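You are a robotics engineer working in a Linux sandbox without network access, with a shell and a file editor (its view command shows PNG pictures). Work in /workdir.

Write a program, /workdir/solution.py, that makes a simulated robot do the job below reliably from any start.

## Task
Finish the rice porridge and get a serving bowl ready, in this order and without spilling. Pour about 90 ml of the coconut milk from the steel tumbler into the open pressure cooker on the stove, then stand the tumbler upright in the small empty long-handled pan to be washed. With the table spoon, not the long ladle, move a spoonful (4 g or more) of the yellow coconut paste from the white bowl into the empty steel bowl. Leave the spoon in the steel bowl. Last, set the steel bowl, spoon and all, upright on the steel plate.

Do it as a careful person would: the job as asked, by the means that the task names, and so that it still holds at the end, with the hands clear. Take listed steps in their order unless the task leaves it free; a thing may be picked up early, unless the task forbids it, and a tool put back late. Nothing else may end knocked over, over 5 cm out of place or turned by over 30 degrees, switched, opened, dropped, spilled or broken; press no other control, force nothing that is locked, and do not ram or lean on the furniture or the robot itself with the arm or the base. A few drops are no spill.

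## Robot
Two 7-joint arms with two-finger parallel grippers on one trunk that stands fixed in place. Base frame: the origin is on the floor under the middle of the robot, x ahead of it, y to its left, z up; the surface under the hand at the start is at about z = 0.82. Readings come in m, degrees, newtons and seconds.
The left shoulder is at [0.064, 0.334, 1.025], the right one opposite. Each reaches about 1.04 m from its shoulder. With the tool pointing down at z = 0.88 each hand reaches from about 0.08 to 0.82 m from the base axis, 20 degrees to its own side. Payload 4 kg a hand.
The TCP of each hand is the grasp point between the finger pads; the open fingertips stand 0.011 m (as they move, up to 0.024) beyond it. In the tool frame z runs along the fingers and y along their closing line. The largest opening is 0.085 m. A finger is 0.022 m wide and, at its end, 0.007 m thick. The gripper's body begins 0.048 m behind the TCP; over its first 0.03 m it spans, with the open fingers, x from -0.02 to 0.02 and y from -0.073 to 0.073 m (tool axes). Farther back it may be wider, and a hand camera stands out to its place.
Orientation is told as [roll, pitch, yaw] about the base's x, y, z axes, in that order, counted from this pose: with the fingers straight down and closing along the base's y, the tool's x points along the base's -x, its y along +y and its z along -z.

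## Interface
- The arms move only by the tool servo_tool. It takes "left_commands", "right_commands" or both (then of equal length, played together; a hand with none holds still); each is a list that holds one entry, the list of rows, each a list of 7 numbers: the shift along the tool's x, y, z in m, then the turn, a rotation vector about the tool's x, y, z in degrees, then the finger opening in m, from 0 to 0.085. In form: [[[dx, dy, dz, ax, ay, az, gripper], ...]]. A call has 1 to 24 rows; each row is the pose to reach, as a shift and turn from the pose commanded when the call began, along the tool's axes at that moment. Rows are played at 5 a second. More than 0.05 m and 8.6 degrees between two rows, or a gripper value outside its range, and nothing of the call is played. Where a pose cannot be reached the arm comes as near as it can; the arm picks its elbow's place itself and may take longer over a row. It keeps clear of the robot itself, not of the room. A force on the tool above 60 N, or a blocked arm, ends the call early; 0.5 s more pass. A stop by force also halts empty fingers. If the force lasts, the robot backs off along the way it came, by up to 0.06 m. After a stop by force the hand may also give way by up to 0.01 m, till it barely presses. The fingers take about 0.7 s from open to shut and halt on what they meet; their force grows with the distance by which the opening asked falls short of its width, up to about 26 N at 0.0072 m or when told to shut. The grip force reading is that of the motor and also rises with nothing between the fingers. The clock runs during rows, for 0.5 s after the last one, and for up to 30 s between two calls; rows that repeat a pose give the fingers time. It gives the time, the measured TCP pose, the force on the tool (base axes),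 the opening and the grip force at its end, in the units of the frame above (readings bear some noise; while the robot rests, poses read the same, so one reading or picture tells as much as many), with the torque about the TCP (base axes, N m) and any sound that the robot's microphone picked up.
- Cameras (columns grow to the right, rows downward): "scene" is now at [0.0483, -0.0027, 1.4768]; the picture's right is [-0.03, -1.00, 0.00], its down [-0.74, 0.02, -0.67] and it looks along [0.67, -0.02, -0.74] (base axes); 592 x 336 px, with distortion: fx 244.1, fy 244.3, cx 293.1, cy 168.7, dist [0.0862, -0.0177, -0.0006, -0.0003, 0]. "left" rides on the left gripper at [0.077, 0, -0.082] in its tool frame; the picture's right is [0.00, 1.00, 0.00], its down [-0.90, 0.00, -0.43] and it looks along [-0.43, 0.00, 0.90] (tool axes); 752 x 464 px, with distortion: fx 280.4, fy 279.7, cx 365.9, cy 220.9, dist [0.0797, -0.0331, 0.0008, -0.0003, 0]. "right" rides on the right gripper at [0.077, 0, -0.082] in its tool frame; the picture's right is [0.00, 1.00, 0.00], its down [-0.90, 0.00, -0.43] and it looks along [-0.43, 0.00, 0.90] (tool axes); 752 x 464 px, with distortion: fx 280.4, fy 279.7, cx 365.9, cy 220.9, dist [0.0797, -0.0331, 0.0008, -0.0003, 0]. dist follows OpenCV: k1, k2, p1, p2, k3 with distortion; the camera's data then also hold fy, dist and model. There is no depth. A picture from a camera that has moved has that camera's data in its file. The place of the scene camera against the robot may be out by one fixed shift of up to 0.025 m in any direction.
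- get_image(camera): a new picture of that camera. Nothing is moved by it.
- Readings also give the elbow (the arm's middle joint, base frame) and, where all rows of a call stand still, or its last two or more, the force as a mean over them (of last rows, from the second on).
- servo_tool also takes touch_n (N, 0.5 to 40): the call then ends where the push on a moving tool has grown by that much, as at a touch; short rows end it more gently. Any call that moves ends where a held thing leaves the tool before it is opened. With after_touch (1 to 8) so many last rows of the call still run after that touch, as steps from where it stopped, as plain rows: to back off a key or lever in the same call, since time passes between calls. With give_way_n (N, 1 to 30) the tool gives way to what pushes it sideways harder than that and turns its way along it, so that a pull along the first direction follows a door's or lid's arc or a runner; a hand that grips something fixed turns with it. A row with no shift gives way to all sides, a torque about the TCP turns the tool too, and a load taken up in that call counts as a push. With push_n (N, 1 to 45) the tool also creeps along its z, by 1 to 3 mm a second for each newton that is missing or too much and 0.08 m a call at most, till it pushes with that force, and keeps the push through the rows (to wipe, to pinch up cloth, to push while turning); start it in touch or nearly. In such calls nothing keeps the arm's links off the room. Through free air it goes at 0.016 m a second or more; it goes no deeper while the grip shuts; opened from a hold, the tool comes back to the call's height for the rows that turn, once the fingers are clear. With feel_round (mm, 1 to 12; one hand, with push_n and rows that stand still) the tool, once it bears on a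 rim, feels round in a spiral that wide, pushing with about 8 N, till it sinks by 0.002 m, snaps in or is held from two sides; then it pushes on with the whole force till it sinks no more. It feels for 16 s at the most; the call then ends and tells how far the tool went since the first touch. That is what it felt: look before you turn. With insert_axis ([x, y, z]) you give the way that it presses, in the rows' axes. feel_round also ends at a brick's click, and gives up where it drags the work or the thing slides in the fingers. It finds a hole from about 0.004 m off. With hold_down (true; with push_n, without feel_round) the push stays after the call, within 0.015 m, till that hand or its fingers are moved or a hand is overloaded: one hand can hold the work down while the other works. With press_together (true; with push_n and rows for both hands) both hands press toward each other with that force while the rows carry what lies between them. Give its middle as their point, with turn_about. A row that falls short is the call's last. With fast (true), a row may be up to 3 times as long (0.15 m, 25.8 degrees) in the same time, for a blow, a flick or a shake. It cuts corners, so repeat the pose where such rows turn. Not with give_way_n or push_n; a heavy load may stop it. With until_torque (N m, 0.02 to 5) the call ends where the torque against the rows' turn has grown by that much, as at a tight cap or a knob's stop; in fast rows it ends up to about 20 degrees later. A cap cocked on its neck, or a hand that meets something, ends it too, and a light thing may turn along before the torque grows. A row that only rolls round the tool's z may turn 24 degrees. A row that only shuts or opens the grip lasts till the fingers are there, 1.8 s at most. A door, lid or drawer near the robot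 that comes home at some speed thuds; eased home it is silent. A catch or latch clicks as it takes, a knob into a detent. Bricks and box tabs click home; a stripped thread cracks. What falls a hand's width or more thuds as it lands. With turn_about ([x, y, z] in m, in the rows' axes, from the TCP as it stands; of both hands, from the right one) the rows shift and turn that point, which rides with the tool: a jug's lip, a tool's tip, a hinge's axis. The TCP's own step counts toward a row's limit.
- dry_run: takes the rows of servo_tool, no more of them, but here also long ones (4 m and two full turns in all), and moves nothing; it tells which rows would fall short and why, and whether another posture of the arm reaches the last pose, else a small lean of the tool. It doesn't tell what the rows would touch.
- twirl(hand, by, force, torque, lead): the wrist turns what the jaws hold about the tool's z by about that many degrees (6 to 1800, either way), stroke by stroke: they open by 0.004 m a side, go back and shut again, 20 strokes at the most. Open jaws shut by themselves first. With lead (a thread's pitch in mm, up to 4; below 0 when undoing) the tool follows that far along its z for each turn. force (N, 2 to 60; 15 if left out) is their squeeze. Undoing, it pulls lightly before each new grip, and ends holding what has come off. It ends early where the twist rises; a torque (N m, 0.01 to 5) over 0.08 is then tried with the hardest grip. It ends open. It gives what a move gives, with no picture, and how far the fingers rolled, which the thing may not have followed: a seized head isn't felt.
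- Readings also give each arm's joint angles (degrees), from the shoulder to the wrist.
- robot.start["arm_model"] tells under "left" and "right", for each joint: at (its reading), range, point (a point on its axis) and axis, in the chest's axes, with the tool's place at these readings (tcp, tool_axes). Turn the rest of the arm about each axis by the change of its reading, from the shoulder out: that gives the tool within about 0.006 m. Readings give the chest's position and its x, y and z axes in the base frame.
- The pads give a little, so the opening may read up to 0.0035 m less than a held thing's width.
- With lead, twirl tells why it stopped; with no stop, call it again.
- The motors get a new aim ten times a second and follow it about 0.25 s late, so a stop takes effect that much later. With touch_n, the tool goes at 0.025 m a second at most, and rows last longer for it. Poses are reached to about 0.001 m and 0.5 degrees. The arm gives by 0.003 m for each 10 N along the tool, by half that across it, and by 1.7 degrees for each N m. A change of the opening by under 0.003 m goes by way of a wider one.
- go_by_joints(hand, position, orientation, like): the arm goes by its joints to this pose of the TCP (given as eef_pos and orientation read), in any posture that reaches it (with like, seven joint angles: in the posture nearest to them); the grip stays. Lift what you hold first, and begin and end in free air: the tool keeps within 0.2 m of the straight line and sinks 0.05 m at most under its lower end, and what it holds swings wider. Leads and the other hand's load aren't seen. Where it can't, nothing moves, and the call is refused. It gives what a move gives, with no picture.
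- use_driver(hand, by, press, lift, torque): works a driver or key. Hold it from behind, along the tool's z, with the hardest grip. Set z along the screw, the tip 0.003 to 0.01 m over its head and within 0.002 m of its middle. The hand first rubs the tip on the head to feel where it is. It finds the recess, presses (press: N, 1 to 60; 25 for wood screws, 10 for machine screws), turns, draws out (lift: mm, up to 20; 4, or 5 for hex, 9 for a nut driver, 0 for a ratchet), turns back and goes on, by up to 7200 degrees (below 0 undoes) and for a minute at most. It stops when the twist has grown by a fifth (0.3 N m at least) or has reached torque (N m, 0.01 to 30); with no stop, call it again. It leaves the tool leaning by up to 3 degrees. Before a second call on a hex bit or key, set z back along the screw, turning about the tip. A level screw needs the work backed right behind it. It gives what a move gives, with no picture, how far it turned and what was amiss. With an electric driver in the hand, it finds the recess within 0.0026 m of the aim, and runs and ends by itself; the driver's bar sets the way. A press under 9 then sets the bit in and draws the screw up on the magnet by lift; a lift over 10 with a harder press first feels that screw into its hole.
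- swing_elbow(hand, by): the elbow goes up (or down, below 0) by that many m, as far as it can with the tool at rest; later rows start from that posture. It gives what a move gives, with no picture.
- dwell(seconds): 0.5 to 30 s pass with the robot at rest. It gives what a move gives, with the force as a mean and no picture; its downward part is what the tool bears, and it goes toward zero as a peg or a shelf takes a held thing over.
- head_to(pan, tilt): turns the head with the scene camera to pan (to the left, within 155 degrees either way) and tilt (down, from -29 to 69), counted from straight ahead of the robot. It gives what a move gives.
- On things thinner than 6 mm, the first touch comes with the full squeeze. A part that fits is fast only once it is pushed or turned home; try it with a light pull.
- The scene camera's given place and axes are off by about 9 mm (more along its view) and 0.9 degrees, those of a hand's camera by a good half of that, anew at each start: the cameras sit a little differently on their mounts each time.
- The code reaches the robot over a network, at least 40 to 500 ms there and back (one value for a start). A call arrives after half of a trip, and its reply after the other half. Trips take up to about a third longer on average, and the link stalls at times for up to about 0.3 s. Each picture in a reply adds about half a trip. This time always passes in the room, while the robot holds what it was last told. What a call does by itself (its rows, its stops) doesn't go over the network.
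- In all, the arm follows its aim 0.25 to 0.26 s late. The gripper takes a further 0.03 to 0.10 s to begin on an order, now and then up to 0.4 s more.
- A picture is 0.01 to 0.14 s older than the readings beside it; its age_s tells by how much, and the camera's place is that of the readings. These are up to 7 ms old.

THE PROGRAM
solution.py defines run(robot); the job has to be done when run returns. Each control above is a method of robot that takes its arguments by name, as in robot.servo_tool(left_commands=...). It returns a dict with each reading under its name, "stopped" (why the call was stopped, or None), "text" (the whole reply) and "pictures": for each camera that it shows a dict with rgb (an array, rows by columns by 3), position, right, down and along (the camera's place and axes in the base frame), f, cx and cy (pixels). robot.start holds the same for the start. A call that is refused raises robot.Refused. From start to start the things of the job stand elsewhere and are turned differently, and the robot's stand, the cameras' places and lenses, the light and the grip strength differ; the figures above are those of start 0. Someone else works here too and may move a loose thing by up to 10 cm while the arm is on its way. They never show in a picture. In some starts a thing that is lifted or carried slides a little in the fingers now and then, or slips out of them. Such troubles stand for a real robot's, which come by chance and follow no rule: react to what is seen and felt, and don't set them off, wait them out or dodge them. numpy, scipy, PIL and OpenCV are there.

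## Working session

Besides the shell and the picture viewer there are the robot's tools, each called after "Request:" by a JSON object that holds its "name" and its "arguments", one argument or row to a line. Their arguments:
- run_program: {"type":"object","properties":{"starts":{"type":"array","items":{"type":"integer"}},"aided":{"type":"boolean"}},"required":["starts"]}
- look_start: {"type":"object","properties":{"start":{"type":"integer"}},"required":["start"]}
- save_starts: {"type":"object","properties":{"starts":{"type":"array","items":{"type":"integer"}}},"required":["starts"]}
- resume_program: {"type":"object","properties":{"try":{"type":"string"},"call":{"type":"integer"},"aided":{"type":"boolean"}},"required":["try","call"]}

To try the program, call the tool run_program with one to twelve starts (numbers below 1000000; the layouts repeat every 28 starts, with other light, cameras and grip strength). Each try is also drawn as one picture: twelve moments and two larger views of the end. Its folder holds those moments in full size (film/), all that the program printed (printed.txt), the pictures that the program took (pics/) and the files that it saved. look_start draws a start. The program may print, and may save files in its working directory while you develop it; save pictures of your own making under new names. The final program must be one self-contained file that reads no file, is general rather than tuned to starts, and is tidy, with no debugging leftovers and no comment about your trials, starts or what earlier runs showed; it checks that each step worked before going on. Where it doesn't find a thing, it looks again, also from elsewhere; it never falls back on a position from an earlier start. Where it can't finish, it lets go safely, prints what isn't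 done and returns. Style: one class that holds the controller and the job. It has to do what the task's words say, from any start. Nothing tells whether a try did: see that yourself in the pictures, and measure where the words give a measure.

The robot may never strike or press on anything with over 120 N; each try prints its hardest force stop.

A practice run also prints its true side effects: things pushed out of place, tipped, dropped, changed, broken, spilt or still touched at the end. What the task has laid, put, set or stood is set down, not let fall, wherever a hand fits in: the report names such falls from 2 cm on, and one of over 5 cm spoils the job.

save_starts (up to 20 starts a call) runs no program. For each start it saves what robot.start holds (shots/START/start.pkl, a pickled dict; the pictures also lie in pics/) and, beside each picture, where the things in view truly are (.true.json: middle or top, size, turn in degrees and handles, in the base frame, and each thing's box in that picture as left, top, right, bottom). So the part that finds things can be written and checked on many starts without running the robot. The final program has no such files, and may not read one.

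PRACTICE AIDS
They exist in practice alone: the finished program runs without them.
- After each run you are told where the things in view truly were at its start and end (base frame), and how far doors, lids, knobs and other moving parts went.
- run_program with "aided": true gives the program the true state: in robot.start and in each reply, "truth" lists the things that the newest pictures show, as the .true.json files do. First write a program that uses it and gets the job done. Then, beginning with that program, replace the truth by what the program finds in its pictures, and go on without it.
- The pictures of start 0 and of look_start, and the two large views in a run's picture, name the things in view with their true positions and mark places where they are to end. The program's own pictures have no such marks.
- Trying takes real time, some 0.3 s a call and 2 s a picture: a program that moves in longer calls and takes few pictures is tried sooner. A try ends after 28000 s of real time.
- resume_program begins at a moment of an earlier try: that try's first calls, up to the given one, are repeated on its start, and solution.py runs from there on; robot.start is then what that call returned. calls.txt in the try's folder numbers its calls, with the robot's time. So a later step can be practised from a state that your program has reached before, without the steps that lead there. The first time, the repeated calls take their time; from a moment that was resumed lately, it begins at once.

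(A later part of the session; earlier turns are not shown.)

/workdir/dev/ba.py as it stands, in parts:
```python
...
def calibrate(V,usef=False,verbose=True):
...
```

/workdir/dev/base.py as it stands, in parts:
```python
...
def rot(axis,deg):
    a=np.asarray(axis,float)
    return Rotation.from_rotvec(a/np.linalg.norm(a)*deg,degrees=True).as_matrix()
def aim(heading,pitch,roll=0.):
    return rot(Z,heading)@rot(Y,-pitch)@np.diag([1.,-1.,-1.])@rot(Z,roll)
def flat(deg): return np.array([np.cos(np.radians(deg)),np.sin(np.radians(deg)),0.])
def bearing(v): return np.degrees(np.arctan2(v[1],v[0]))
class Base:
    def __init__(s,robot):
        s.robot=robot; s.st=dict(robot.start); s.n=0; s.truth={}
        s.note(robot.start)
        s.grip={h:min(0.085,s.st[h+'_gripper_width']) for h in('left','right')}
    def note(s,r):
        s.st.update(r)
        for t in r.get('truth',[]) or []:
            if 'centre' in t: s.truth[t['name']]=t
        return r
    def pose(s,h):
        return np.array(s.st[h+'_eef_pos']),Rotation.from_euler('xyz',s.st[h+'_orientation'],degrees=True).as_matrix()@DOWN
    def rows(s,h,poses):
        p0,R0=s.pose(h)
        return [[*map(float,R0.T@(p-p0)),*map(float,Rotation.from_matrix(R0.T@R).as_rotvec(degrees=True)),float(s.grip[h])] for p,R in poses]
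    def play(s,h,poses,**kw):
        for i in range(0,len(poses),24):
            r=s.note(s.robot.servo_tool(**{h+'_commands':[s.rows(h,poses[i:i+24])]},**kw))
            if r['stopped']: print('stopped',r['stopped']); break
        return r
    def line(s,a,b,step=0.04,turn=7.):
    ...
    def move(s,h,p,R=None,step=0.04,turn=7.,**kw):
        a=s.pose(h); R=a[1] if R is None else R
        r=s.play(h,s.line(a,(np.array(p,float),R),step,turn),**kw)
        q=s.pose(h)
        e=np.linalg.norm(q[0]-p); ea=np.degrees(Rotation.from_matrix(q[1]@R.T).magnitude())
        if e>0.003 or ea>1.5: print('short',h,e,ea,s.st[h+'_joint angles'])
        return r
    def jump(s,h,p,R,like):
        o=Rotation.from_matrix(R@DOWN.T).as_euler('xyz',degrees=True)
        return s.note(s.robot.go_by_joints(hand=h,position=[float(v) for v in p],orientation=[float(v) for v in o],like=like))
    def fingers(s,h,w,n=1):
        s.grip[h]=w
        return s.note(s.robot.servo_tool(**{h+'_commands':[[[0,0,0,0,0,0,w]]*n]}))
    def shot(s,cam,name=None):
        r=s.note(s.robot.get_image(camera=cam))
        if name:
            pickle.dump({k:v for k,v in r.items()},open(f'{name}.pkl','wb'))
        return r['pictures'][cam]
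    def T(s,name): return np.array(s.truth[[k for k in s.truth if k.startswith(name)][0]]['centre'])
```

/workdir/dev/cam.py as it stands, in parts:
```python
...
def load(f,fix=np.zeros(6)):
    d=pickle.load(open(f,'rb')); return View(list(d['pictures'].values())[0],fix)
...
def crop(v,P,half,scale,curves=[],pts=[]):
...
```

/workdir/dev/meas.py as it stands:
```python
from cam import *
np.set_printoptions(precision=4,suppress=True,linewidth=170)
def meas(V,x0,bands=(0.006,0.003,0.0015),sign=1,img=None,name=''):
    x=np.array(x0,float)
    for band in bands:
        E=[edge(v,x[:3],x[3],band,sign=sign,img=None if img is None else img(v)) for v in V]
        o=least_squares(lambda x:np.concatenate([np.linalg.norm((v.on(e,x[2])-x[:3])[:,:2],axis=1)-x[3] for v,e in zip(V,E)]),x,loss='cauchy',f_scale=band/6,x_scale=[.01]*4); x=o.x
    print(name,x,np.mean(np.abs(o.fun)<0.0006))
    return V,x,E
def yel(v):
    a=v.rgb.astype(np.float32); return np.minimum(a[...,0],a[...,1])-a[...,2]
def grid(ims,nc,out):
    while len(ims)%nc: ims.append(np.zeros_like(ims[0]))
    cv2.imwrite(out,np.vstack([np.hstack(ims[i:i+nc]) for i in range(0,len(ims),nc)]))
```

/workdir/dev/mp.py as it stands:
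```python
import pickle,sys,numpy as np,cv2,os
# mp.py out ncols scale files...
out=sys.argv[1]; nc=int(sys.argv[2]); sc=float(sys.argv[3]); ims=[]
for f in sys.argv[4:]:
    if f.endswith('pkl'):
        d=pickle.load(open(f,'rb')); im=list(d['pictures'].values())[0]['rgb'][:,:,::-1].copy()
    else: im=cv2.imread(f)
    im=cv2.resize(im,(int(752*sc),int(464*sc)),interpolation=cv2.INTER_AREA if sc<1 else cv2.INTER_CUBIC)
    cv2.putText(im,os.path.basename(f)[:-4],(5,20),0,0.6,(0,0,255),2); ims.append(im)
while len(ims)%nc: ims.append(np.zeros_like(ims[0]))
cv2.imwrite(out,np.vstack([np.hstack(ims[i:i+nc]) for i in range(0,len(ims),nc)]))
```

Request:
{"name": "run_program", "arguments": {
  "starts": [0],
  "aided": true
}}

```text
start 0: the program ran to its end; ended at 350 s after 66 calls; force stops 0; side effects: none; picture: runs/003_start0/film.png
truly, at the start (base frame, m): tumbler of coconut milk middle [0.566, -0.1, 0.866], turned -60.0 degrees; pressure cooker middle [0.793, 0.058, 1.003], turned -90.0 degrees; milk pan middle [0.504, -0.397, 0.869], turned -68.0 degrees; spoon middle [0.293, 0.108, 0.829], turned 42.0 degrees; white bowl of coconut paste middle [0.475, 0.13, 0.85], turned -83.0 degrees; steel bowl middle [0.391, 0.43, 0.845], turned -174.0 degrees; steel plate top [0.35, -0.09, 0.821], turned -90.0 degrees; ladle middle [0.318, -0.627, 0.825], turned -89.0 degrees; right burner knob middle [0.666, -0.291, 0.873], turned to 0.0 degrees (shut 0.0, open 180.0); steel plate middle [0.35, -0.09, 0.83], turned -90.0 degrees
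truly, at the end (base frame, m): tumbler of coconut milk middle [0.45, -0.334, 0.871], turned -69.0 degrees; pressure cooker middle [0.793, 0.058, 1.003], turned -90.0 degrees; milk pan middle [0.504, -0.397, 0.869], turned -68.0 degrees; spoon middle [0.293, 0.108, 0.829], turned 42.0 degrees; white bowl of coconut paste middle [0.475, 0.13, 0.85], turned -83.0 degrees; steel bowl middle [0.391, 0.43, 0.845], turned -174.0 degrees; steel plate top [0.35, -0.09, 0.821], turned -90.0 degrees; right burner knob middle [0.666, -0.291, 0.873], turned to 0.0 degrees (shut 0.0, open 180.0); steel plate middle [0.35, -0.09, 0.83], turned -90.0 degrees; ladle middle [0.318, -0.627, 0.825], turned -89.0 degrees; pressure weight middle [0.735, 0.265, 0.837], turned -90.0 degrees; lighter button middle [0.717, -0.132, 0.916], slid to -0.0 (shut 0.0, open 0.014); left pan support middle [0.844, 0.05, 0.919], turned -90.0 degrees; cooker lid middle [0.818, 0.482, 0.845], turned -152.0 degrees; left burner knob middle [0.666, 0.02, 0.873], turned to 0.0 degrees (shut 0.0, open 180.0); gas lighter middle [0.805, -0.139, 0.915], turned -94.0 degrees
truly, parts that move: right burner knob turns from 0 (shut) to 180 (open) degrees: 0 at the start, 0 to 0 on the way, 0 at the end; lighter button slides from 0 (shut) to 14 (open) mm: -0 at the start, -0 to -0 on the way, -0 at the end; left burner knob turns from 0 (shut) to 180 (open) degrees: 0 at the start, 0 to 0 on the way, 0 at the end

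{'name': 'milk pan', 'centre': [0.504, -0.397, 0.869], 'size': [0.288, 0.145, 0.098], 'yaw': -68.0, 'tilt': 0, 'foot_top_z': [0.82, 0.918], 'handles': [[0.539, -0.475, 0.896]]} [ 0.4723 -0.3287  0.869 ]
a9 341.4 {'name': 'tumbler of coconut milk', 'centre': [0.461, -0.332, 0.97], 'size': [0.069, 0.069, 0.092], 'yaw': -71.0, 'tilt': 19, 'foot_top_z': [0.914, 1.026]} [0.4736, -0.3291, 0.9909] [0.0, 34.9, -170.5] 0.0672 [7.2, -0.6, 14.3, 130.3, -29.8, 18.9, 42.2]
stopped stopped in row 21 (right hand): the force on the tool changed by as much as was asked; the commanded pose now lies on the row's line, as far along as the tool got
short right 0.013653578310607843 0.14142134726242558 [4.7, 13.5, 13.6, 140.5, -120.1, 14.9, 134.3]
time: 346.4
left_eef_pos: [0.7195, 0.2994, 1.1628]
left_orientation: [-176.8, 89.7, -46.9]
left_force: [-1.1, 0.3, 0.3]
left_ft_torque: [0.03, -0.02, -0.02]
left_gripper_width: 0.0852
left_grasp_force: 0.1
left_joint angles: [-15.9, 38.2, 13.5, 90.9, -105.0, 84.8, 128.1]
left_elbow: [0.3109, 0.4101, 1.3535]
right_eef_pos: [0.4714, -0.3279, 0.8986]
right_orientation: [0.0, 35.0, -170.4]
right_force: [0.6, -0.3, -1.7]
right_ft_torque: [0.02, -0.05, 0.0]
right_gripper_width: 0.0672
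right_grasp_force: 23.2
right_joint angles: [4.7, 13.5, 13.6, 140.5, -120.1, 14.9, 134.3]
right_elbow: [0.1593, -0.3267, 1.4311]
right joints allow a turn about the tool's z of: [360.0, -50.0]
chest position: [0.0001, 0.0, 1.0248]
chest axes: [[1.0, 0.0, 0.0], [0.0, 1.0, 0.0], [0.0, 0.0, 1.0]]
head pan, tilt: [-1.5, 47.9]
stopped in row 21 (right hand): the force on the tool changed by as much as was asked; the commanded pose now lies on the row's line, as far along as the tool got
a10 346.4 {'name': 'tumbler of coconut milk', 'centre': [0.459, -0.331, 0.877], 'size': [0.069, 0.069, 0.092], 'yaw': -71.0, 'tilt': 19, 'foot_top_z': [0.821, 0.933]} [0.4714, -0.3279, 0.8986] [0.0, 35.0, -170.4] 0.0672 [4.7, 13.5, 13.6, 140.5, -120.1, 14.9, 134.3]
a11 347.6 {'name': 'tumbler of coconut milk', 'centre': [0.45, -0.334, 0.871], 'size': [0.069, 0.069, 0.092], 'yaw': -69.0, 'tilt': 0, 'foot_top_z': [0.825, 0.917]} [0.4717, -0.3279, 0.8982] [0.0, 35.0, -170.4] 0.0853 [4.8, 13.6, 13.8, 140.5, -120.3, 15.1, 134.5]
a12 350.0 {'name': 'tumbler of coconut milk', 'centre': [0.45, -0.334, 0.871], 'size': [0.069, 0.069, 0.092], 'yaw': -69.0, 'tilt': 0, 'foot_top_z': [0.825, 0.917]} [0.4164, -0.3367, 0.9813] [0.1, 35.0, -170.4] 0.0853 [-10.7, -7.0, 0.9, 138.4, -38.2, 19.3, 54.2]
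```

```bash
cd /workdir; R=runs/003_start0; sed -n 1,34p $R/printed.txt | sed -e "s/'name': 'tumbler of coconut milk', //; s/'size': \[0.069, 0.069, 0.092\], //"; python3 dev/mp.py out/a.png 3 0.7 $R/{a2,a3,a4,a6,l6,p45,l45,p55,l55,p60,l60,a7}.pkl
```

```text
empty [0.06, 0.0, 0.01] [0.0, 0.02, 0.02] 0.0853 0.0
a2 54.2 {'centre': [0.566, -0.1, 0.866], 'yaw': -60.0, 'tilt': 0, 'foot_top_z': [0.82, 0.912]} [0.5656, -0.1005, 0.89] [0.0, 35.1, -154.9] 0.0853 [22.7, 27.5, -1.6, 116.8, 3.7, 0.7, -2.5]
a3 56.0 {'centre': [0.566, -0.1, 0.866], 'yaw': -60.0, 'tilt': 0, 'foot_top_z': [0.82, 0.913]} [0.566, -0.1007, 0.8901] [0.1, 35.1, -155.3] 0.0676 [23.7, 27.4, -0.6, 116.8, 3.4, 0.7, -2.8]
a4 58.3 {'centre': [0.565, -0.099, 0.967], 'yaw': -59.0, 'tilt': 0, 'foot_top_z': [0.92, 1.013]} [0.5652, -0.0996, 0.9905] [0.0, 35.1, -154.8] 0.0676 [20.8, 17.0, -4.0, 108.7, 2.2, 19.2, -0.9]
full [0.01, -0.04, -2.22] [0.01, -0.02, -0.02] 0.0676 25.0
a5 92.0 {'centre': [0.67, -0.04, 1.145], 'yaw': -59.0, 'tilt': 1, 'foot_top_z': [1.098, 1.192]} [0.6699, -0.0406, 1.1683] [-0.5, 35.2, -154.6] 0.0676 [22.7, 25.9, -4.0, 61.0, 1.7, 57.9, -0.6]
short right 0.0037972434542564814 0.48254179477309256 [24.9, 50.1, -2.4, 36.0, 3.1, 34.0, -0.9]
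a6 99.5 {'centre': [0.884, 0.066, 1.142], 'yaw': -59.0, 'tilt': 25, 'foot_top_z': [1.084, 1.199]} [0.8754, 0.0613, 1.1613] [0.9, 60.0, -153.5] 0.0676 [24.9, 50.1, -2.4, 36.0, 3.1, 34.0, -0.9]
p35 101.5 {'centre': [0.882, 0.065, 1.147], 'yaw': -58.0, 'tilt': 31, 'foot_top_z': [1.088, 1.206]} [0.8718, 0.0598, 1.1675] [-0.8, 70.1, -154.5] 0.0676 [24.0, 45.4, -3.0, 53.4, 2.8, 11.2, -0.9]
35 [0.02, 0.02, -2.22] [-0.02, 0.03, 0.02] 0.0676 24.8
p40 134.3 {'centre': [0.884, 0.065, 1.146], 'yaw': -58.0, 'tilt': 32, 'foot_top_z': [1.087, 1.206]} [0.8743, 0.0599, 1.1676] [-0.6, 74.7, -154.9] 0.0676 [25.0, 45.2, -1.0, 58.1, 2.7, 2.0, -2.2]
40 [-0.01, 0.03, -2.25] [0.01, 0.04, -0.01] 0.0676 24.3
p45 167.3 {'centre': [0.885, 0.066, 1.147], 'yaw': -58.0, 'tilt': 37, 'foot_top_z': [1.087, 1.207]} [0.8737, 0.0609, 1.1669] [1.5, 80.1, -152.4] 0.0676 [24.9, 45.5, -0.9, 63.0, 2.9, -8.6, -1.9]
45 [0.04, -0.03, -2.25] [-0.03, 0.03, 0.01] 0.0676 24.4
p50 200.2 {'centre': [0.886, 0.065, 1.148], 'yaw': -59.0, 'tilt': 41, 'foot_top_z': [1.088, 1.208]} [0.8735, 0.0586, 1.1671] [-0.9, 84.8, -155.1] 0.0676 [25.5, 46.1, 0.4, 66.5, 1.7, -17.5, -2.0]
50 [0.0, -0.02, -2.18] [-0.01, 0.03, 0.0] 0.0676 24.4
p55 233.8 {'centre': [0.885, 0.066, 1.15], 'yaw': -59.0, 'tilt': 46, 'foot_top_z': [1.09, 1.21]} [0.8712, 0.059, 1.1685] [-167.2, 89.7, 38.9] 0.0676 [25.3, 47.4, 0.1, 69.5, 1.9, -27.3, -1.9]
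55 [0.01, -0.03, -2.19] [-0.02, 0.03, 0.0] 0.0676 23.8
p60 266.5 {'centre': [0.88, 0.064, 1.147], 'yaw': -57.0, 'tilt': 42, 'foot_top_z': [1.085, 1.208]} [0.8687, 0.059, 1.1683] [-178.8, 84.9, 27.0] 0.0672 [26.0, 49.1, 0.9, 71.3, 0.4, -35.6, -1.1]
60 [-0.02, 0.04, -2.18] [0.03, 0.02, -0.02] 0.0672 23.8
a7 304.9 {'centre': [0.661, -0.045, 1.146], 'yaw': -54.0, 'tilt': 18, 'foot_top_z': [1.09, 1.202]} [0.6725, -0.0394, 1.1681] [-0.2, 35.0, -154.2] 0.0672 [23.0, 26.5, -3.6, 60.0, 1.5, 58.6, -0.2]
after [0.02, 0.05, -2.23] [0.0, -0.01, 0.0] 0.0672 23.2
a8 339.4 {'centre': [0.487, -0.255, 1.026], 'yaw': -70.0, 'tilt': 19, 'foot_top_z': [0.97, 1.083]} [0.499, -0.2517, 1.048] [0.0, 34.8, -169.6] 0.0672 [12.4, -1.5, 2.7, 118.6, -0.7, 28.1, 1.3]
{'name': 'milk pan', 'centre': [0.504, -0.397, 0.869], 'size': [0.288, 0.145, 0.098], 'yaw': -68.0, 'tilt': 0, 'foot_top_z': [0.82, 0.918], 'handles': [[0.539, -0.475, 0.896]]} [ 0.4723 -0.3287  0.869 ]
a9 341.4 {'centre': [0.461, -0.332, 0.97], 'yaw': -71.0, 'tilt': 19, 'foot_top_z': [0.914, 1.026]} [0.4736, -0.3291, 0.9909] [0.0, 34.9, -170.5] 0.0672 [7.2, -0.6, 14.3, 130.3, -29.8, 18.9, 42.2]
stopped stopped in row 21 (right hand): the force on the tool changed by as much as was asked; the commanded pose now lies on the row's line, as far along as the tool got
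short right 0.013653578310607843 0.14142134726242558 [4.7, 13.5, 13.6, 140.5, -120.1, 14.9, 134.3]
time: 346.4
left_eef_pos: [0.7195, 0.2994, 1.1628]
left_orientation: [-176.8, 89.7, -46.9]
left_force: [-1.1, 0.3, 0.3]
left_ft_torque: [0.03, -0.02, -0.02]
left_gripper_width: 0.0852
left_grasp_force: 0.1
```

View /workdir/out/a.png

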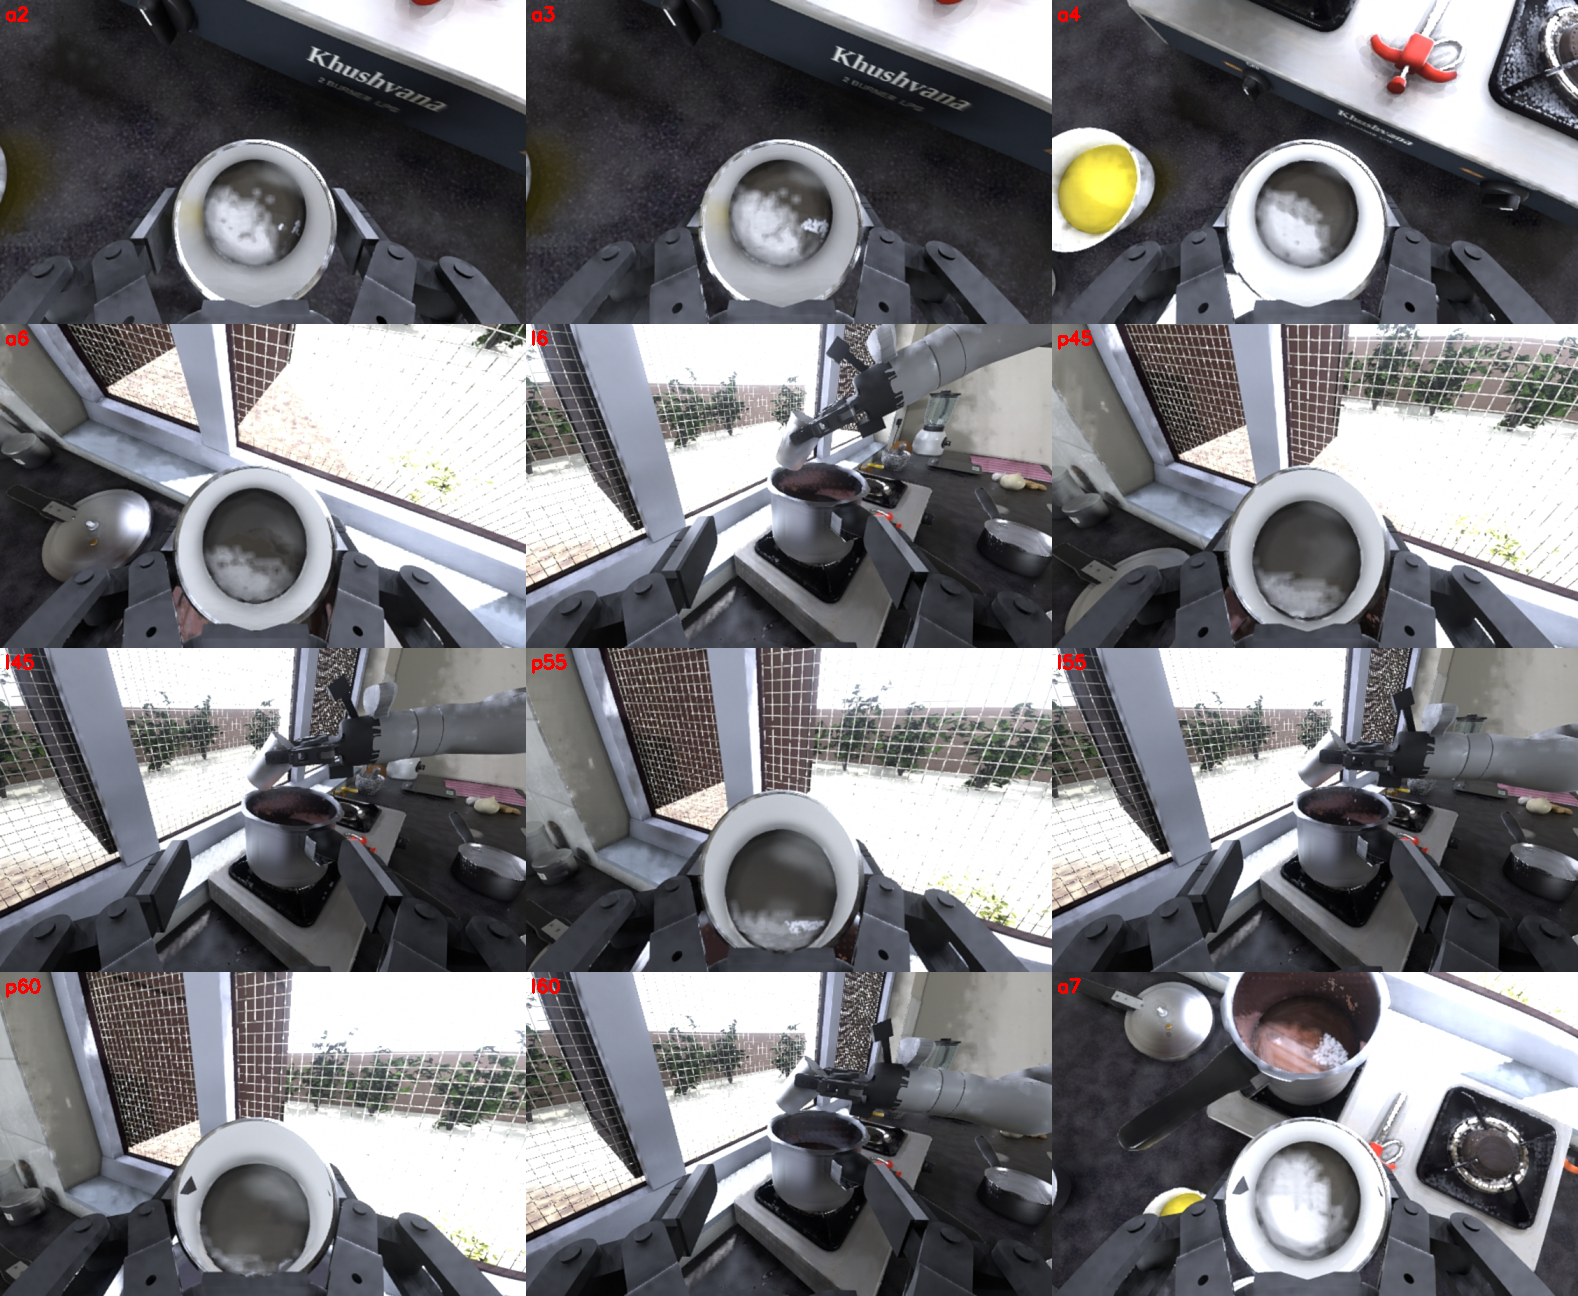

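```bash
cd /workdir; python3 - <<'E'
s=open('dev/base.py').read()
s=s.replace("s.grip={h:","s.cmd={h:s.pose(h) for h in('left','right')}\n        s.grip={h:")
s=s.replace("        p0,R0=s.pose(h)\n","        p0,R0=s.cmd[h]\n")
s=s.replace("""            if r['stopped']: print('stopped',r['stopped']); break
""","""            s.cmd[h]=poses[i:i+24][-1]; q=s.pose(h)
            e=np.linalg.norm(q[0]-s.cmd[h][0]); ea=np.degrees(Rotation.from_matrix(q[1]@s.cmd[h][1].T).magnitude())
            if r['stopped'] or e>0.008 or ea>3: s.cmd[h]=q; print('resync',e,ea,r['text'].split('head pan')[1][20:])
            if r['stopped']: break
""")
s=s.replace("a=s.pose(h); R=a[1]","a=s.cmd[h]; R=a[1]")
s=s.replace("        return s.note(s.robot.go_by","        s.cmd[h]=(np.array(p,float),R)\n        return s.note(s.robot.go_by")
s=s.replace("    def T(s,name)","""    def err(s,h):
        q=s.pose(h); return np.round((q[0]-s.cmd[h][0])*1000,1),np.round(Rotation.from_matrix(q[1]@s.cmd[h][1].T).as_rotvec(degrees=True),1)
    def T(s,name)""")
open('dev/base.py','w').write(s)
E
cat > dev/e3.py <<'E'
def run(robot):
    b=Base(robot)
    t=b.T('tumbler'); c=b.T('pressure')+[0.058,-0.009,0.069]
    b.jump('right',[0.5,-0.33,1.12],aim(0,25),[0,10,0,100,0,50,0])
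    b.jump('left',[0.5,0.40,1.2],aim(0,25),[0,10,0,100,0,50,0])
    h='right'; sh=np.array([0.06,-0.335,1.025]); hd=bearing(t-sh); G=53; D=0.029; F=0.003
    R=aim(hd,G); p=np.array([t[0],t[1],0.912-D])
    b.move(h,p+[0,0,0.2],aim(hd+30,20)); b.shot(h,'c0')
    b.move(h,p+[0,-0.1,0.12],aim(hd-50,25)); b.shot(h,'c1')
    b.move(h,p+[0,0,0.15],R); b.shot(h,'a0'); t=b.T('tumbler'); p[:2]=t[:2]
    b.move(h,p-R@Z*0.07,R); b.shot(h,'a1'); t=b.T('tumbler'); p[:2]=t[:2]; p-=flat(hd)*F
    def weigh(n):
        r=b.note(robot.dwell(seconds=30)); print('  W',n,r['right_mean force'],r['right_gripper_width'],r['right_grasp_force'],*b.err(h))
    def tum(n):
        b.shot(h,n); T=b.truth['tumbler of coconut milk']; p,R=b.pose(h)
        print(n,b.st['time'],T['centre'],T['tilt'],R.T@(T['centre']-p),*b.err(h),b.st['right_joint angles'])
    b.move(h,p,R,step=0.015); tum('a2')
    b.fingers(h,0.0); tum('a3')
    b.move(h,p+[0,0,0.1],R,step=0.015); tum('a4'); weigh('full')
    hd=bearing(c-sh)+25; f=flat(hd); s=np.cross(Z,f)
    def P(lip,th):
        Rt=rot(f,-th); return lip-Rt@(f*F+s*0.0345+Z*D),Rt@aim(hd,G)
    lip=c-flat(hd-25)*0.03; lip[2]=1.14
    def L(a): return lip+Z*(0.045*max(0,55-a)/45)
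    b.move(h,*P(L(0)-flat(hd-25)*0.22,0),step=0.02,turn=3); tum('a5')
    b.move('left',[0.72,0.30,1.16],aim(-50,90))
    b.move(h,*P(L(30),30),step=0.015,turn=2); tum('a6'); b.shot('left','l6')
    th=30
    for t2 in (42,46,50,54,58,62,66,70):
        b.play(h,[P(L(a),a) for a in np.linspace(th,t2,7)[1:]]); th=t2
        tum(f'p{th}'); b.shot('left',f'l{th}'); b.note(robot.dwell(seconds=5)); weigh(th); b.shot(h,f'q{th}')
    b.play(h,[P(L(a),a) for a in np.linspace(th,25,12)[1:]])
    b.move(h,*P(L(0)-flat(hd-25)*0.22,0),step=0.015,turn=2); tum('a7'); weigh('after'); b.shot('left','l7')
    b.move(h,[0.5,-0.25,1.05],aim(45,G),step=0.02,turn=3); tum('a8'); b.shot('scene')
    pan=b.truth['milk pan']; pc=np.array(pan['centre'])-rot(Z,pan['yaw'])@np.array([0.0752,-0.0038,0]); print(pan,pc)
    b.move(h,[pc[0],pc[1],0.99],aim(45,G),step=0.02); tum('a9')
    r=b.move(h,[pc[0],pc[1],0.875],step=0.005,touch_n=3); tum('a10')
    b.fingers(h,0.085); tum('a11')
    p,R=b.pose(h); b.move(h,p-R@Z*0.02+Z*0.08,step=0.015); tum('a12')
E
cat dev/base.py dev/e3.py > solution.py
```

```text
(no output)
```

Request:
{"name": "run_program", "arguments": {
  "starts": [0],
  "aided": true
}}

```text
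start 0: the program ran to its end; ended at 434 s after 87 calls; force stops 0; side effects: none; picture: runs/004_start0/film.png
truly, at the start (base frame, m): tumbler of coconut milk middle [0.566, -0.1, 0.866], turned -60.0 degrees; pressure cooker middle [0.793, 0.058, 1.003], turned -90.0 degrees; milk pan middle [0.504, -0.397, 0.869], turned -68.0 degrees; spoon middle [0.293, 0.108, 0.829], turned 42.0 degrees; white bowl of coconut paste middle [0.475, 0.13, 0.85], turned -83.0 degrees; steel bowl middle [0.391, 0.43, 0.845], turned -174.0 degrees; steel plate top [0.35, -0.09, 0.821], turned -90.0 degrees; ladle middle [0.318, -0.627, 0.825], turned -89.0 degrees; right burner knob middle [0.666, -0.291, 0.873], turned to 0.0 degrees (shut 0.0, open 180.0); steel plate middle [0.35, -0.09, 0.83], turned -90.0 degrees
truly, at the end (base frame, m): tumbler of coconut milk middle [0.48, -0.325, 0.871], turned -40.0 degrees; pressure cooker middle [0.793, 0.058, 1.003], turned -90.0 degrees; milk pan middle [0.504, -0.397, 0.869], turned -68.0 degrees; spoon middle [0.293, 0.108, 0.829], turned 42.0 degrees; white bowl of coconut paste middle [0.475, 0.13, 0.85], turned -83.0 degrees; steel bowl middle [0.391, 0.43, 0.845], turned -174.0 degrees; steel plate top [0.35, -0.09, 0.821], turned -90.0 degrees; right burner knob middle [0.666, -0.291, 0.873], turned to 0.0 degrees (shut 0.0, open 180.0); steel plate middle [0.35, -0.09, 0.83], turned -90.0 degrees; ladle middle [0.318, -0.627, 0.825], turned -89.0 degrees; lighter button middle [0.717, -0.132, 0.916], slid to -0.0 (shut 0.0, open 0.014); pressure weight middle [0.735, 0.265, 0.837], turned -90.0 degrees; gas lighter middle [0.805, -0.139, 0.915], turned -94.0 degrees; left burner head middle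 [0.844, 0.05, 0.914], turned -90.0 degrees; left pan support middle [0.844, 0.05, 0.919], turned -90.0 degrees; right burner head middle [0.843, -0.321, 0.914], turned -90.0 degrees
truly, parts that move: right burner knob turns from 0 (shut) to 180 (open) degrees: 0 at the start, 0 to 0 on the way, 0 at the end; lighter button slides from 0 (shut) to 14 (open) mm: -0 at the start, -0 to -0 on the way, -0 at the end; left burner knob turns from 0 (shut) to 180 (open) degrees: 0 at the start, 0 to 0 on the way, 0 at the end
 0.01, -2.09] 0.0655 25.1 [-0.2 -0.4 -0.8] [-0.1 -0.   0. ]
p54 192.4 [0.867, -0.001, 1.14] 54 [-0.0129 -0.0002  0.0112] [-0.4  0.7 -1.7] [ 0. -0. -0.] [34.0, 40.9, 19.0, 65.9, 138.7, -6.8, -90.5]
  W 54 [0.04, 0.0, -1.99] 0.0655 25.3 [-0.3  0.5 -1.2] [ 0. -0. -0.]
p58 230.8 [0.867, 0.0, 1.145] 58 [-0.0127 -0.0001  0.0113] [-0.4  1.4  0.2] [0.  0.1 0.1] [34.4, 40.6, 17.9, 67.5, 139.7, -2.7, -88.0]
  W 58 [-0.05, -0.01, -1.82] 0.0655 25.4 [-0.2  1.3  0. ] [0.  0.1 0.1]
p62 269.1 [0.868, 0.0, 1.149] 62 [-0.0132 -0.      0.0116] [0.6 1.5 0.5] [0.1 0.2 0.1] [34.4, 40.6, 16.6, 68.8, 141.0, 1.5, -85.6]
  W 62 [-0.01, 0.0, -1.6] 0.0655 25.5 [0.7 1.  0.2] [0.1 0.2 0.1]
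p66 307.5 [0.867, -0.001, 1.153] 66 [-0.0125  0.0004  0.0117] [ 0.1 -0.5 -0.1] [0.  0.1 0.1] [34.2, 40.4, 14.8, 70.8, 143.0, 6.3, -83.6]
  W 66 [-0.02, 0.03, -1.42] 0.0655 24.8 [ 0.2 -0.5  0.1] [0.  0.1 0.1]
p70 345.9 [0.867, 0.0, 1.157] 70 [-0.0119  0.001   0.0118] [ 0.8 -0.6 -0.8] [-0.1  0.   0. ] [35.1, 40.7, 15.2, 72.4, 147.9, 10.5, -85.8]
  W 70 [-0.01, -0.03, -1.29] 0.0655 24.4 [ 1.2 -0.6 -0.3] [0.  0.1 0. ]
a7 388.9 [0.653, -0.084, 1.15] 1 [-0.0119 -0.0005  0.0115] [ 1.1 -1.6  0.4] [ 0.  -0.2 -0.2] [19.2, 18.4, 17.4, 85.3, 122.2, -50.0, -105.3]
  W after [-0.04, -0.03, -1.23] 0.0655 24.9 [ 1.3 -1.4  0.4] [-0.1 -0.1 -0.1]
a8 422.9 [0.5, -0.25, 1.033] 1 [-0.0121 -0.0001  0.0117] [-1.4 -1.5 -0.3] [-0. -0.  0.] [1.0, 5.8, 23.3, 125.8, 106.6, -52.5, -62.5]
{'name': 'milk pan', 'centre': [0.504, -0.397, 0.869], 'size': [0.288, 0.145, 0.098], 'yaw': -68.0, 'tilt': 0, 'foot_top_z': [0.82, 0.918], 'handles': [[0.539, -0.475, 0.896]]} [ 0.4794 -0.3259  0.869 ]
a9 424.9 [0.48, -0.325, 0.975] 1 [-0.012  -0.0006  0.0112] [-0.2 -0.7  1.3] [-0.  0. -0.] [-11.7, 16.2, 28.8, 128.8, 105.0, -64.0, -42.5]
resync 0.013128938087171084 0.1343673171591675 
stopped in row 22 (right hand): the force on the tool changed by as much as was asked; the commanded pose now lies on the row's line, as far along as the tool got
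short right 0.013128938087171084 0.1343673171591675 [-16.7, 33.9, 24.7, 134.8, 89.7, -65.5, -16.9]
a10 430.1 [0.481, -0.325, 0.871] 0 [-0.0125 -0.0003  0.0119] [0. 0. 0.] [0. 0. 0.] [-16.7, 33.9, 24.7, 134.8, 89.7, -65.5, -16.9]
a11 431.3 [0.48, -0.325, 0.871] 0 [-0.0126 -0.0003  0.0116] [-0.8  0.2 -0.1] [0.  0.  0.1] [-16.7, 33.8, 24.8, 134.9, 89.7, -65.5, -16.8]
a12 433.4 [0.48, -0.325, 0.871] 0 [-0.0762 -0.0001  0.0803] [-0.6  0.1  0.2] [-0.1  0.   0. ] [-16.1, 17.4, 27.3, 130.3, 105.5, -64.8, -38.6]
```

```bash
cd /workdir; R=runs/004_start0; sed -n 1,18p $R/printed.txt; python3 dev/mp.py out/a.png 3 0.7 $R/{a3,a6,p50,l50,p58,l58,p66,l66,a7,a8,a10,a12}.pkl
```

```text
a2 28.2 [0.566, -0.1, 0.866] 0 [-0.0127 -0.0006  0.0118] [1.4 0.1 0.2] [-0.2  0.2 -0.3] [47.6, 36.4, 32.3, 133.4, 21.2, -42.3, -28.7]
a3 30.0 [0.566, -0.101, 0.866] 0 [-0.0131  0.0002  0.0109] [1.9 0.2 0. ] [-0.1  0.2 -0.1] [47.4, 36.5, 32.2, 133.4, 21.5, -42.5, -28.7]
a4 32.3 [0.564, -0.1, 0.966] 0 [-0.0131 -0.0003  0.0115] [-0.3  0.5  0.4] [-0.   0.2 -0. ] [48.7, 18.3, 30.8, 128.3, 30.1, -20.3, -32.6]
  W full [0.01, -0.02, -2.24] 0.0655 25.5 [-0.4  0.5  0. ] [-0.1  0.2 -0.1]
a5 66.9 [0.652, -0.084, 1.149] 0 [-0.0126  0.0002  0.0116] [-0.1 -0.9  0.1] [-0.   0.3  0. ] [17.7, 18.4, 15.2, 85.0, 123.4, -49.9, -106.2]
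a6 74.3 [0.865, 0.002, 1.143] 30 [-0.0121  0.0002  0.0113] [0.8 0.3 0.1] [0.4 0.1 0.2] [28.9, 44.3, 24.5, 49.1, 133.3, -36.0, -108.9]
p42 76.5 [0.867, 0.001, 1.143] 42 [-0.0128 -0.0007  0.0113] [0.6 1.6 1.6] [0.1 0.  0.1] [32.3, 42.1, 22.7, 57.6, 137.3, -22.2, -100.8]
  W 42 [-0.04, 0.0, -2.2] 0.0655 25.6 [0.8 1.  1.3] [0.1 0.1 0.2]
p46 114.9 [0.867, -0.001, 1.143] 46 [-0.0123  0.0002  0.0108] [0.1 0.2 0.5] [ 0.2 -0.1  0.1] [32.8, 41.4, 21.3, 60.9, 137.4, -16.7, -96.8]
  W 46 [-0.07, -0.02, -2.22] 0.0655 25.6 [0.2 0.2 0.6] [ 0.2 -0.1  0.1]
p50 154.1 [0.868, -0.002, 1.141] 50 [-0.0126  0.0004  0.0117] [-0.1 -0.5 -1.1] [-0.1 -0.   0. ] [33.6, 41.1, 20.6, 63.5, 138.1, -11.9, -93.7]
  W 50 [0.01, 0.01, -2.09] 0.0655 25.1 [-0.2 -0.4 -0.8] [-0.1 -0.   0. ]
p54 192.4 [0.867, -0.001, 1.14] 54 [-0.0129 -0.0002  0.0112] [-0.4  0.7 -1.7] [ 0. -0. -0.] [34.0, 40.9, 19.0, 65.9, 138.7, -6.8, -90.5]
  W 54 [0.04, 0.0, -1.99] 0.0655 25.3 [-0.3  0.5 -1.2] [ 0. -0. -0.]
p58 230.8 [0.867, 0.0, 1.145] 58 [-0.0127 -0.0001  0.0113] [-0.4  1.4  0.2] [0.  0.1 0.1] [34.4, 40.6, 17.9, 67.5, 139.7, -2.7, -88.0]
  W 58 [-0.05, -0.01, -1.82] 0.0655 25.4 [-0.2  1.3  0. ] [0.  0.1 0.1]
p62 269.1 [0.868, 0.0, 1.149] 62 [-0.0132 -0.      0.0116] [0.6 1.5 0.5] [0.1 0.2 0.1] [34.4, 40.6, 16.6, 68.8, 141.0, 1.5, -85.6]
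  W 62 [-0.01, 0.0, -1.6] 0.0655 25.5 [0.7 1.  0.2] [0.1 0.2 0.1]
```

View /workdir/out/a.png

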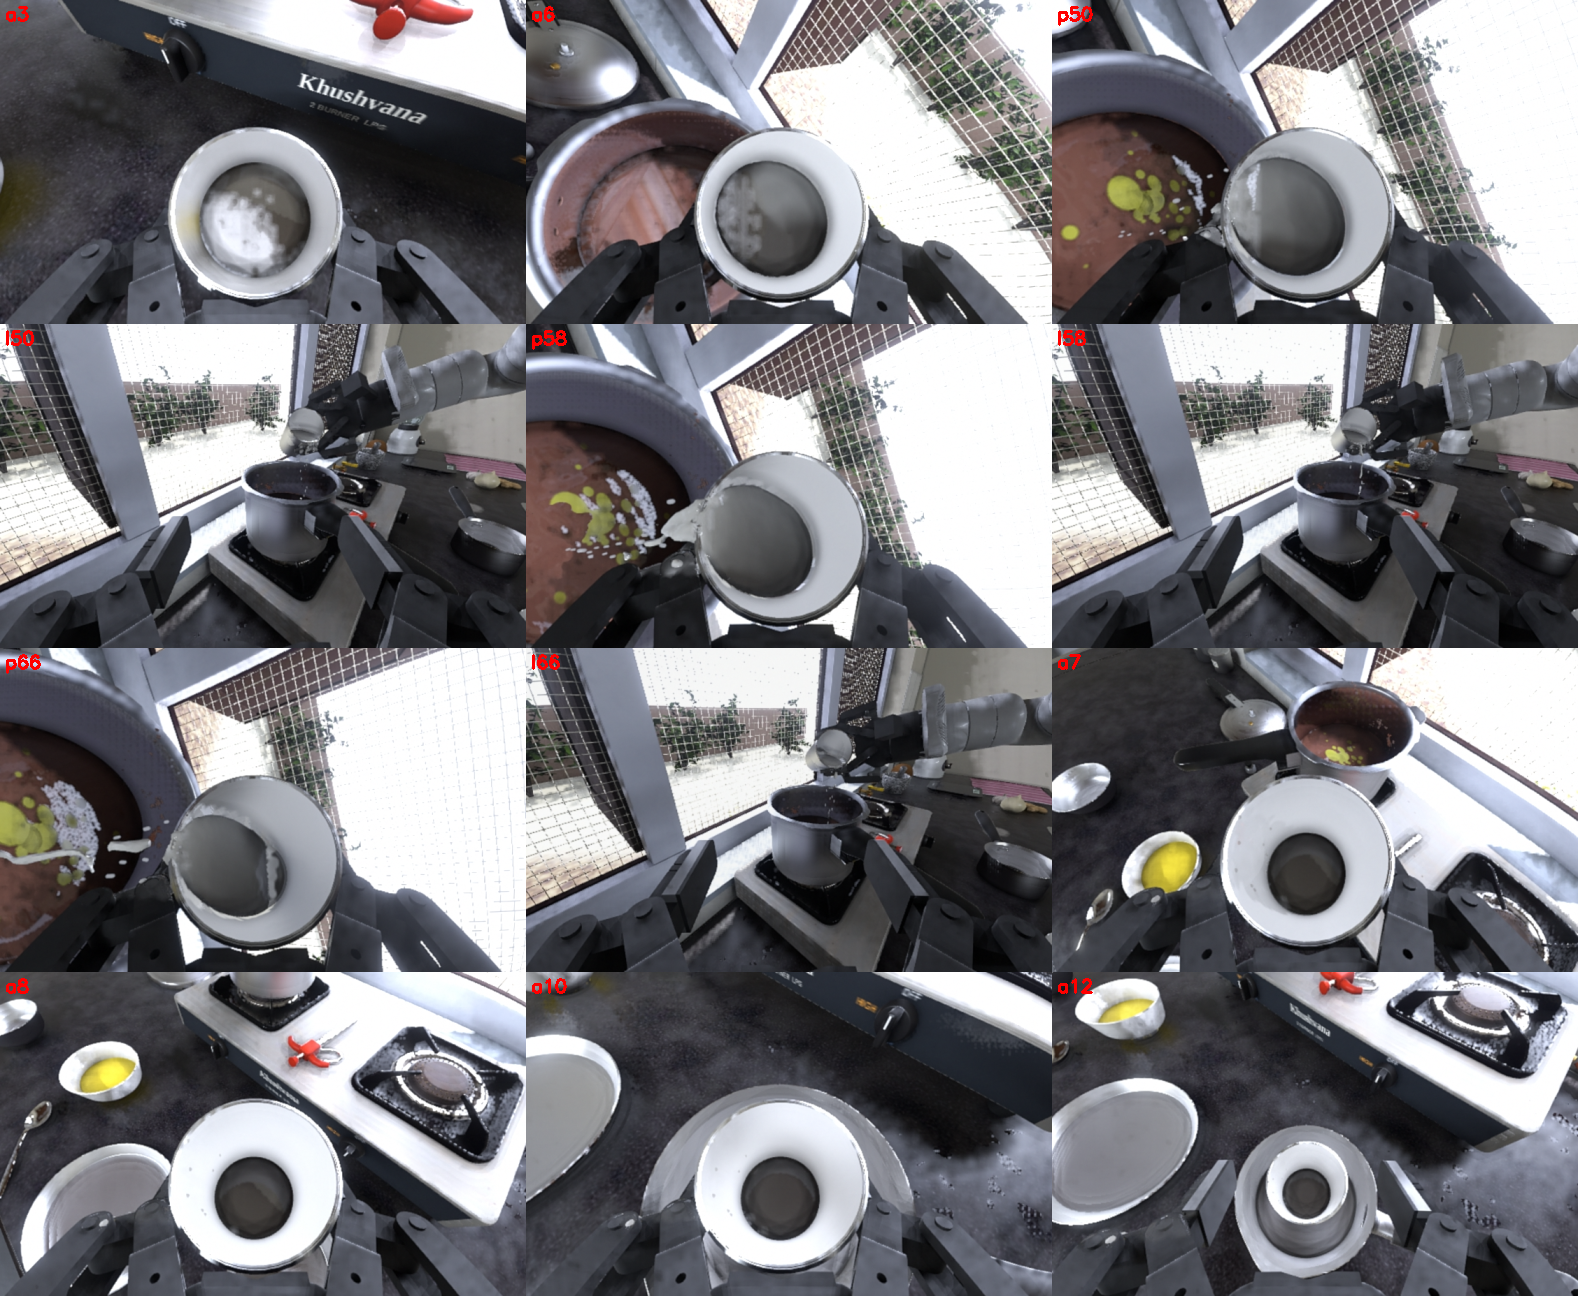

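```bash
cd /workdir; cat > /tmp/t.py <<'E'
import sys; sys.path.insert(0,'/workdir/dev')
from meas import *
from ba import calibrate
R='runs/004_start0/'
fx=np.load('out/fix0_right.npy')
x=calibrate([load(R+n+'.pkl') for n in 'c0 c1 a0 a1'.split()]); print(fx)
ims=[]
for n in 'l50 l54 l58 l62 l66 l70'.split():
    v=load(R+n+'.pkl'); ims.append(crop(v,np.array([0.85,0.02,1.11]),65,4))
for n in 'p50 p54 p58 p62 p66 q70'.split():
    v=load(R+n+'.pkl'); im=v.rgb[190:450,100:360,::-1]; ims.append(cv2.resize(im,(520,520),interpolation=cv2.INTER_CUBIC))
grid(ims,3,'out/a.png')
V,x,E=meas([load(R+n+'.pkl',fx) for n in 'c0 c1 a0 a1 a2'.split()],[.566,-.1,.911,.035],name='rim')
V,x,E=meas([load(R+n+'.pkl',fx) for n in 'c0 c1 a0 a1 a2'.split()],[.566,-.1,.879,.031],bands=(0.003,0.002,0.001),sign=-1,name='milk')
V,x,E=meas([load(R+n+'.pkl',fx) for n in 'a11 a12'.split()],[.48,-.325,.916,.035],name='rim')
V,x,E=meas([load(R+n+'.pkl',fx) for n in 'a11 a12'.split()],[.48,-.325,.848,.028],bands=(0.004,0.002,0.001),sign=-1,name='milk')
E
python3 /tmp/t.py
```

```text
[ 0.0022  0.0037 -0.0002  0.0057 -0.0009 -0.0112 -0.    ] n 156 med 0.30726424854246714 sd [0.0004 0.0007 0.0007 0.002  0.0011 0.0016 0.    ]
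0 1 33 0.13 26 [0.8202 0.8221 0.8233]
0 2 27 0.29 12 [0.8211 0.8219 0.823 ]
0 3 20 2.37 6 [0.8183 0.8185 0.8188]
1 2 26 0.57 8 [0.8207 0.8214 0.822 ]
1 3 16 0.64 7 [0.8221 0.8225 0.8227]
2 3 27 0.31 14 [0.8179 0.818  0.8184]
[ 0.0002  0.0033 -0.0022  0.0095  0.0088 -0.0061  0.    ]
rim [ 0.5666 -0.1007  0.9106  0.0358] 0.8365896980461812
milk [ 0.5662 -0.1005  0.8789  0.0311] 1.0
rim [ 0.4812 -0.3257  0.9156  0.0358] 0.7615062761506276
milk [ 0.4809 -0.3257  0.849   0.0282] 1.0
```

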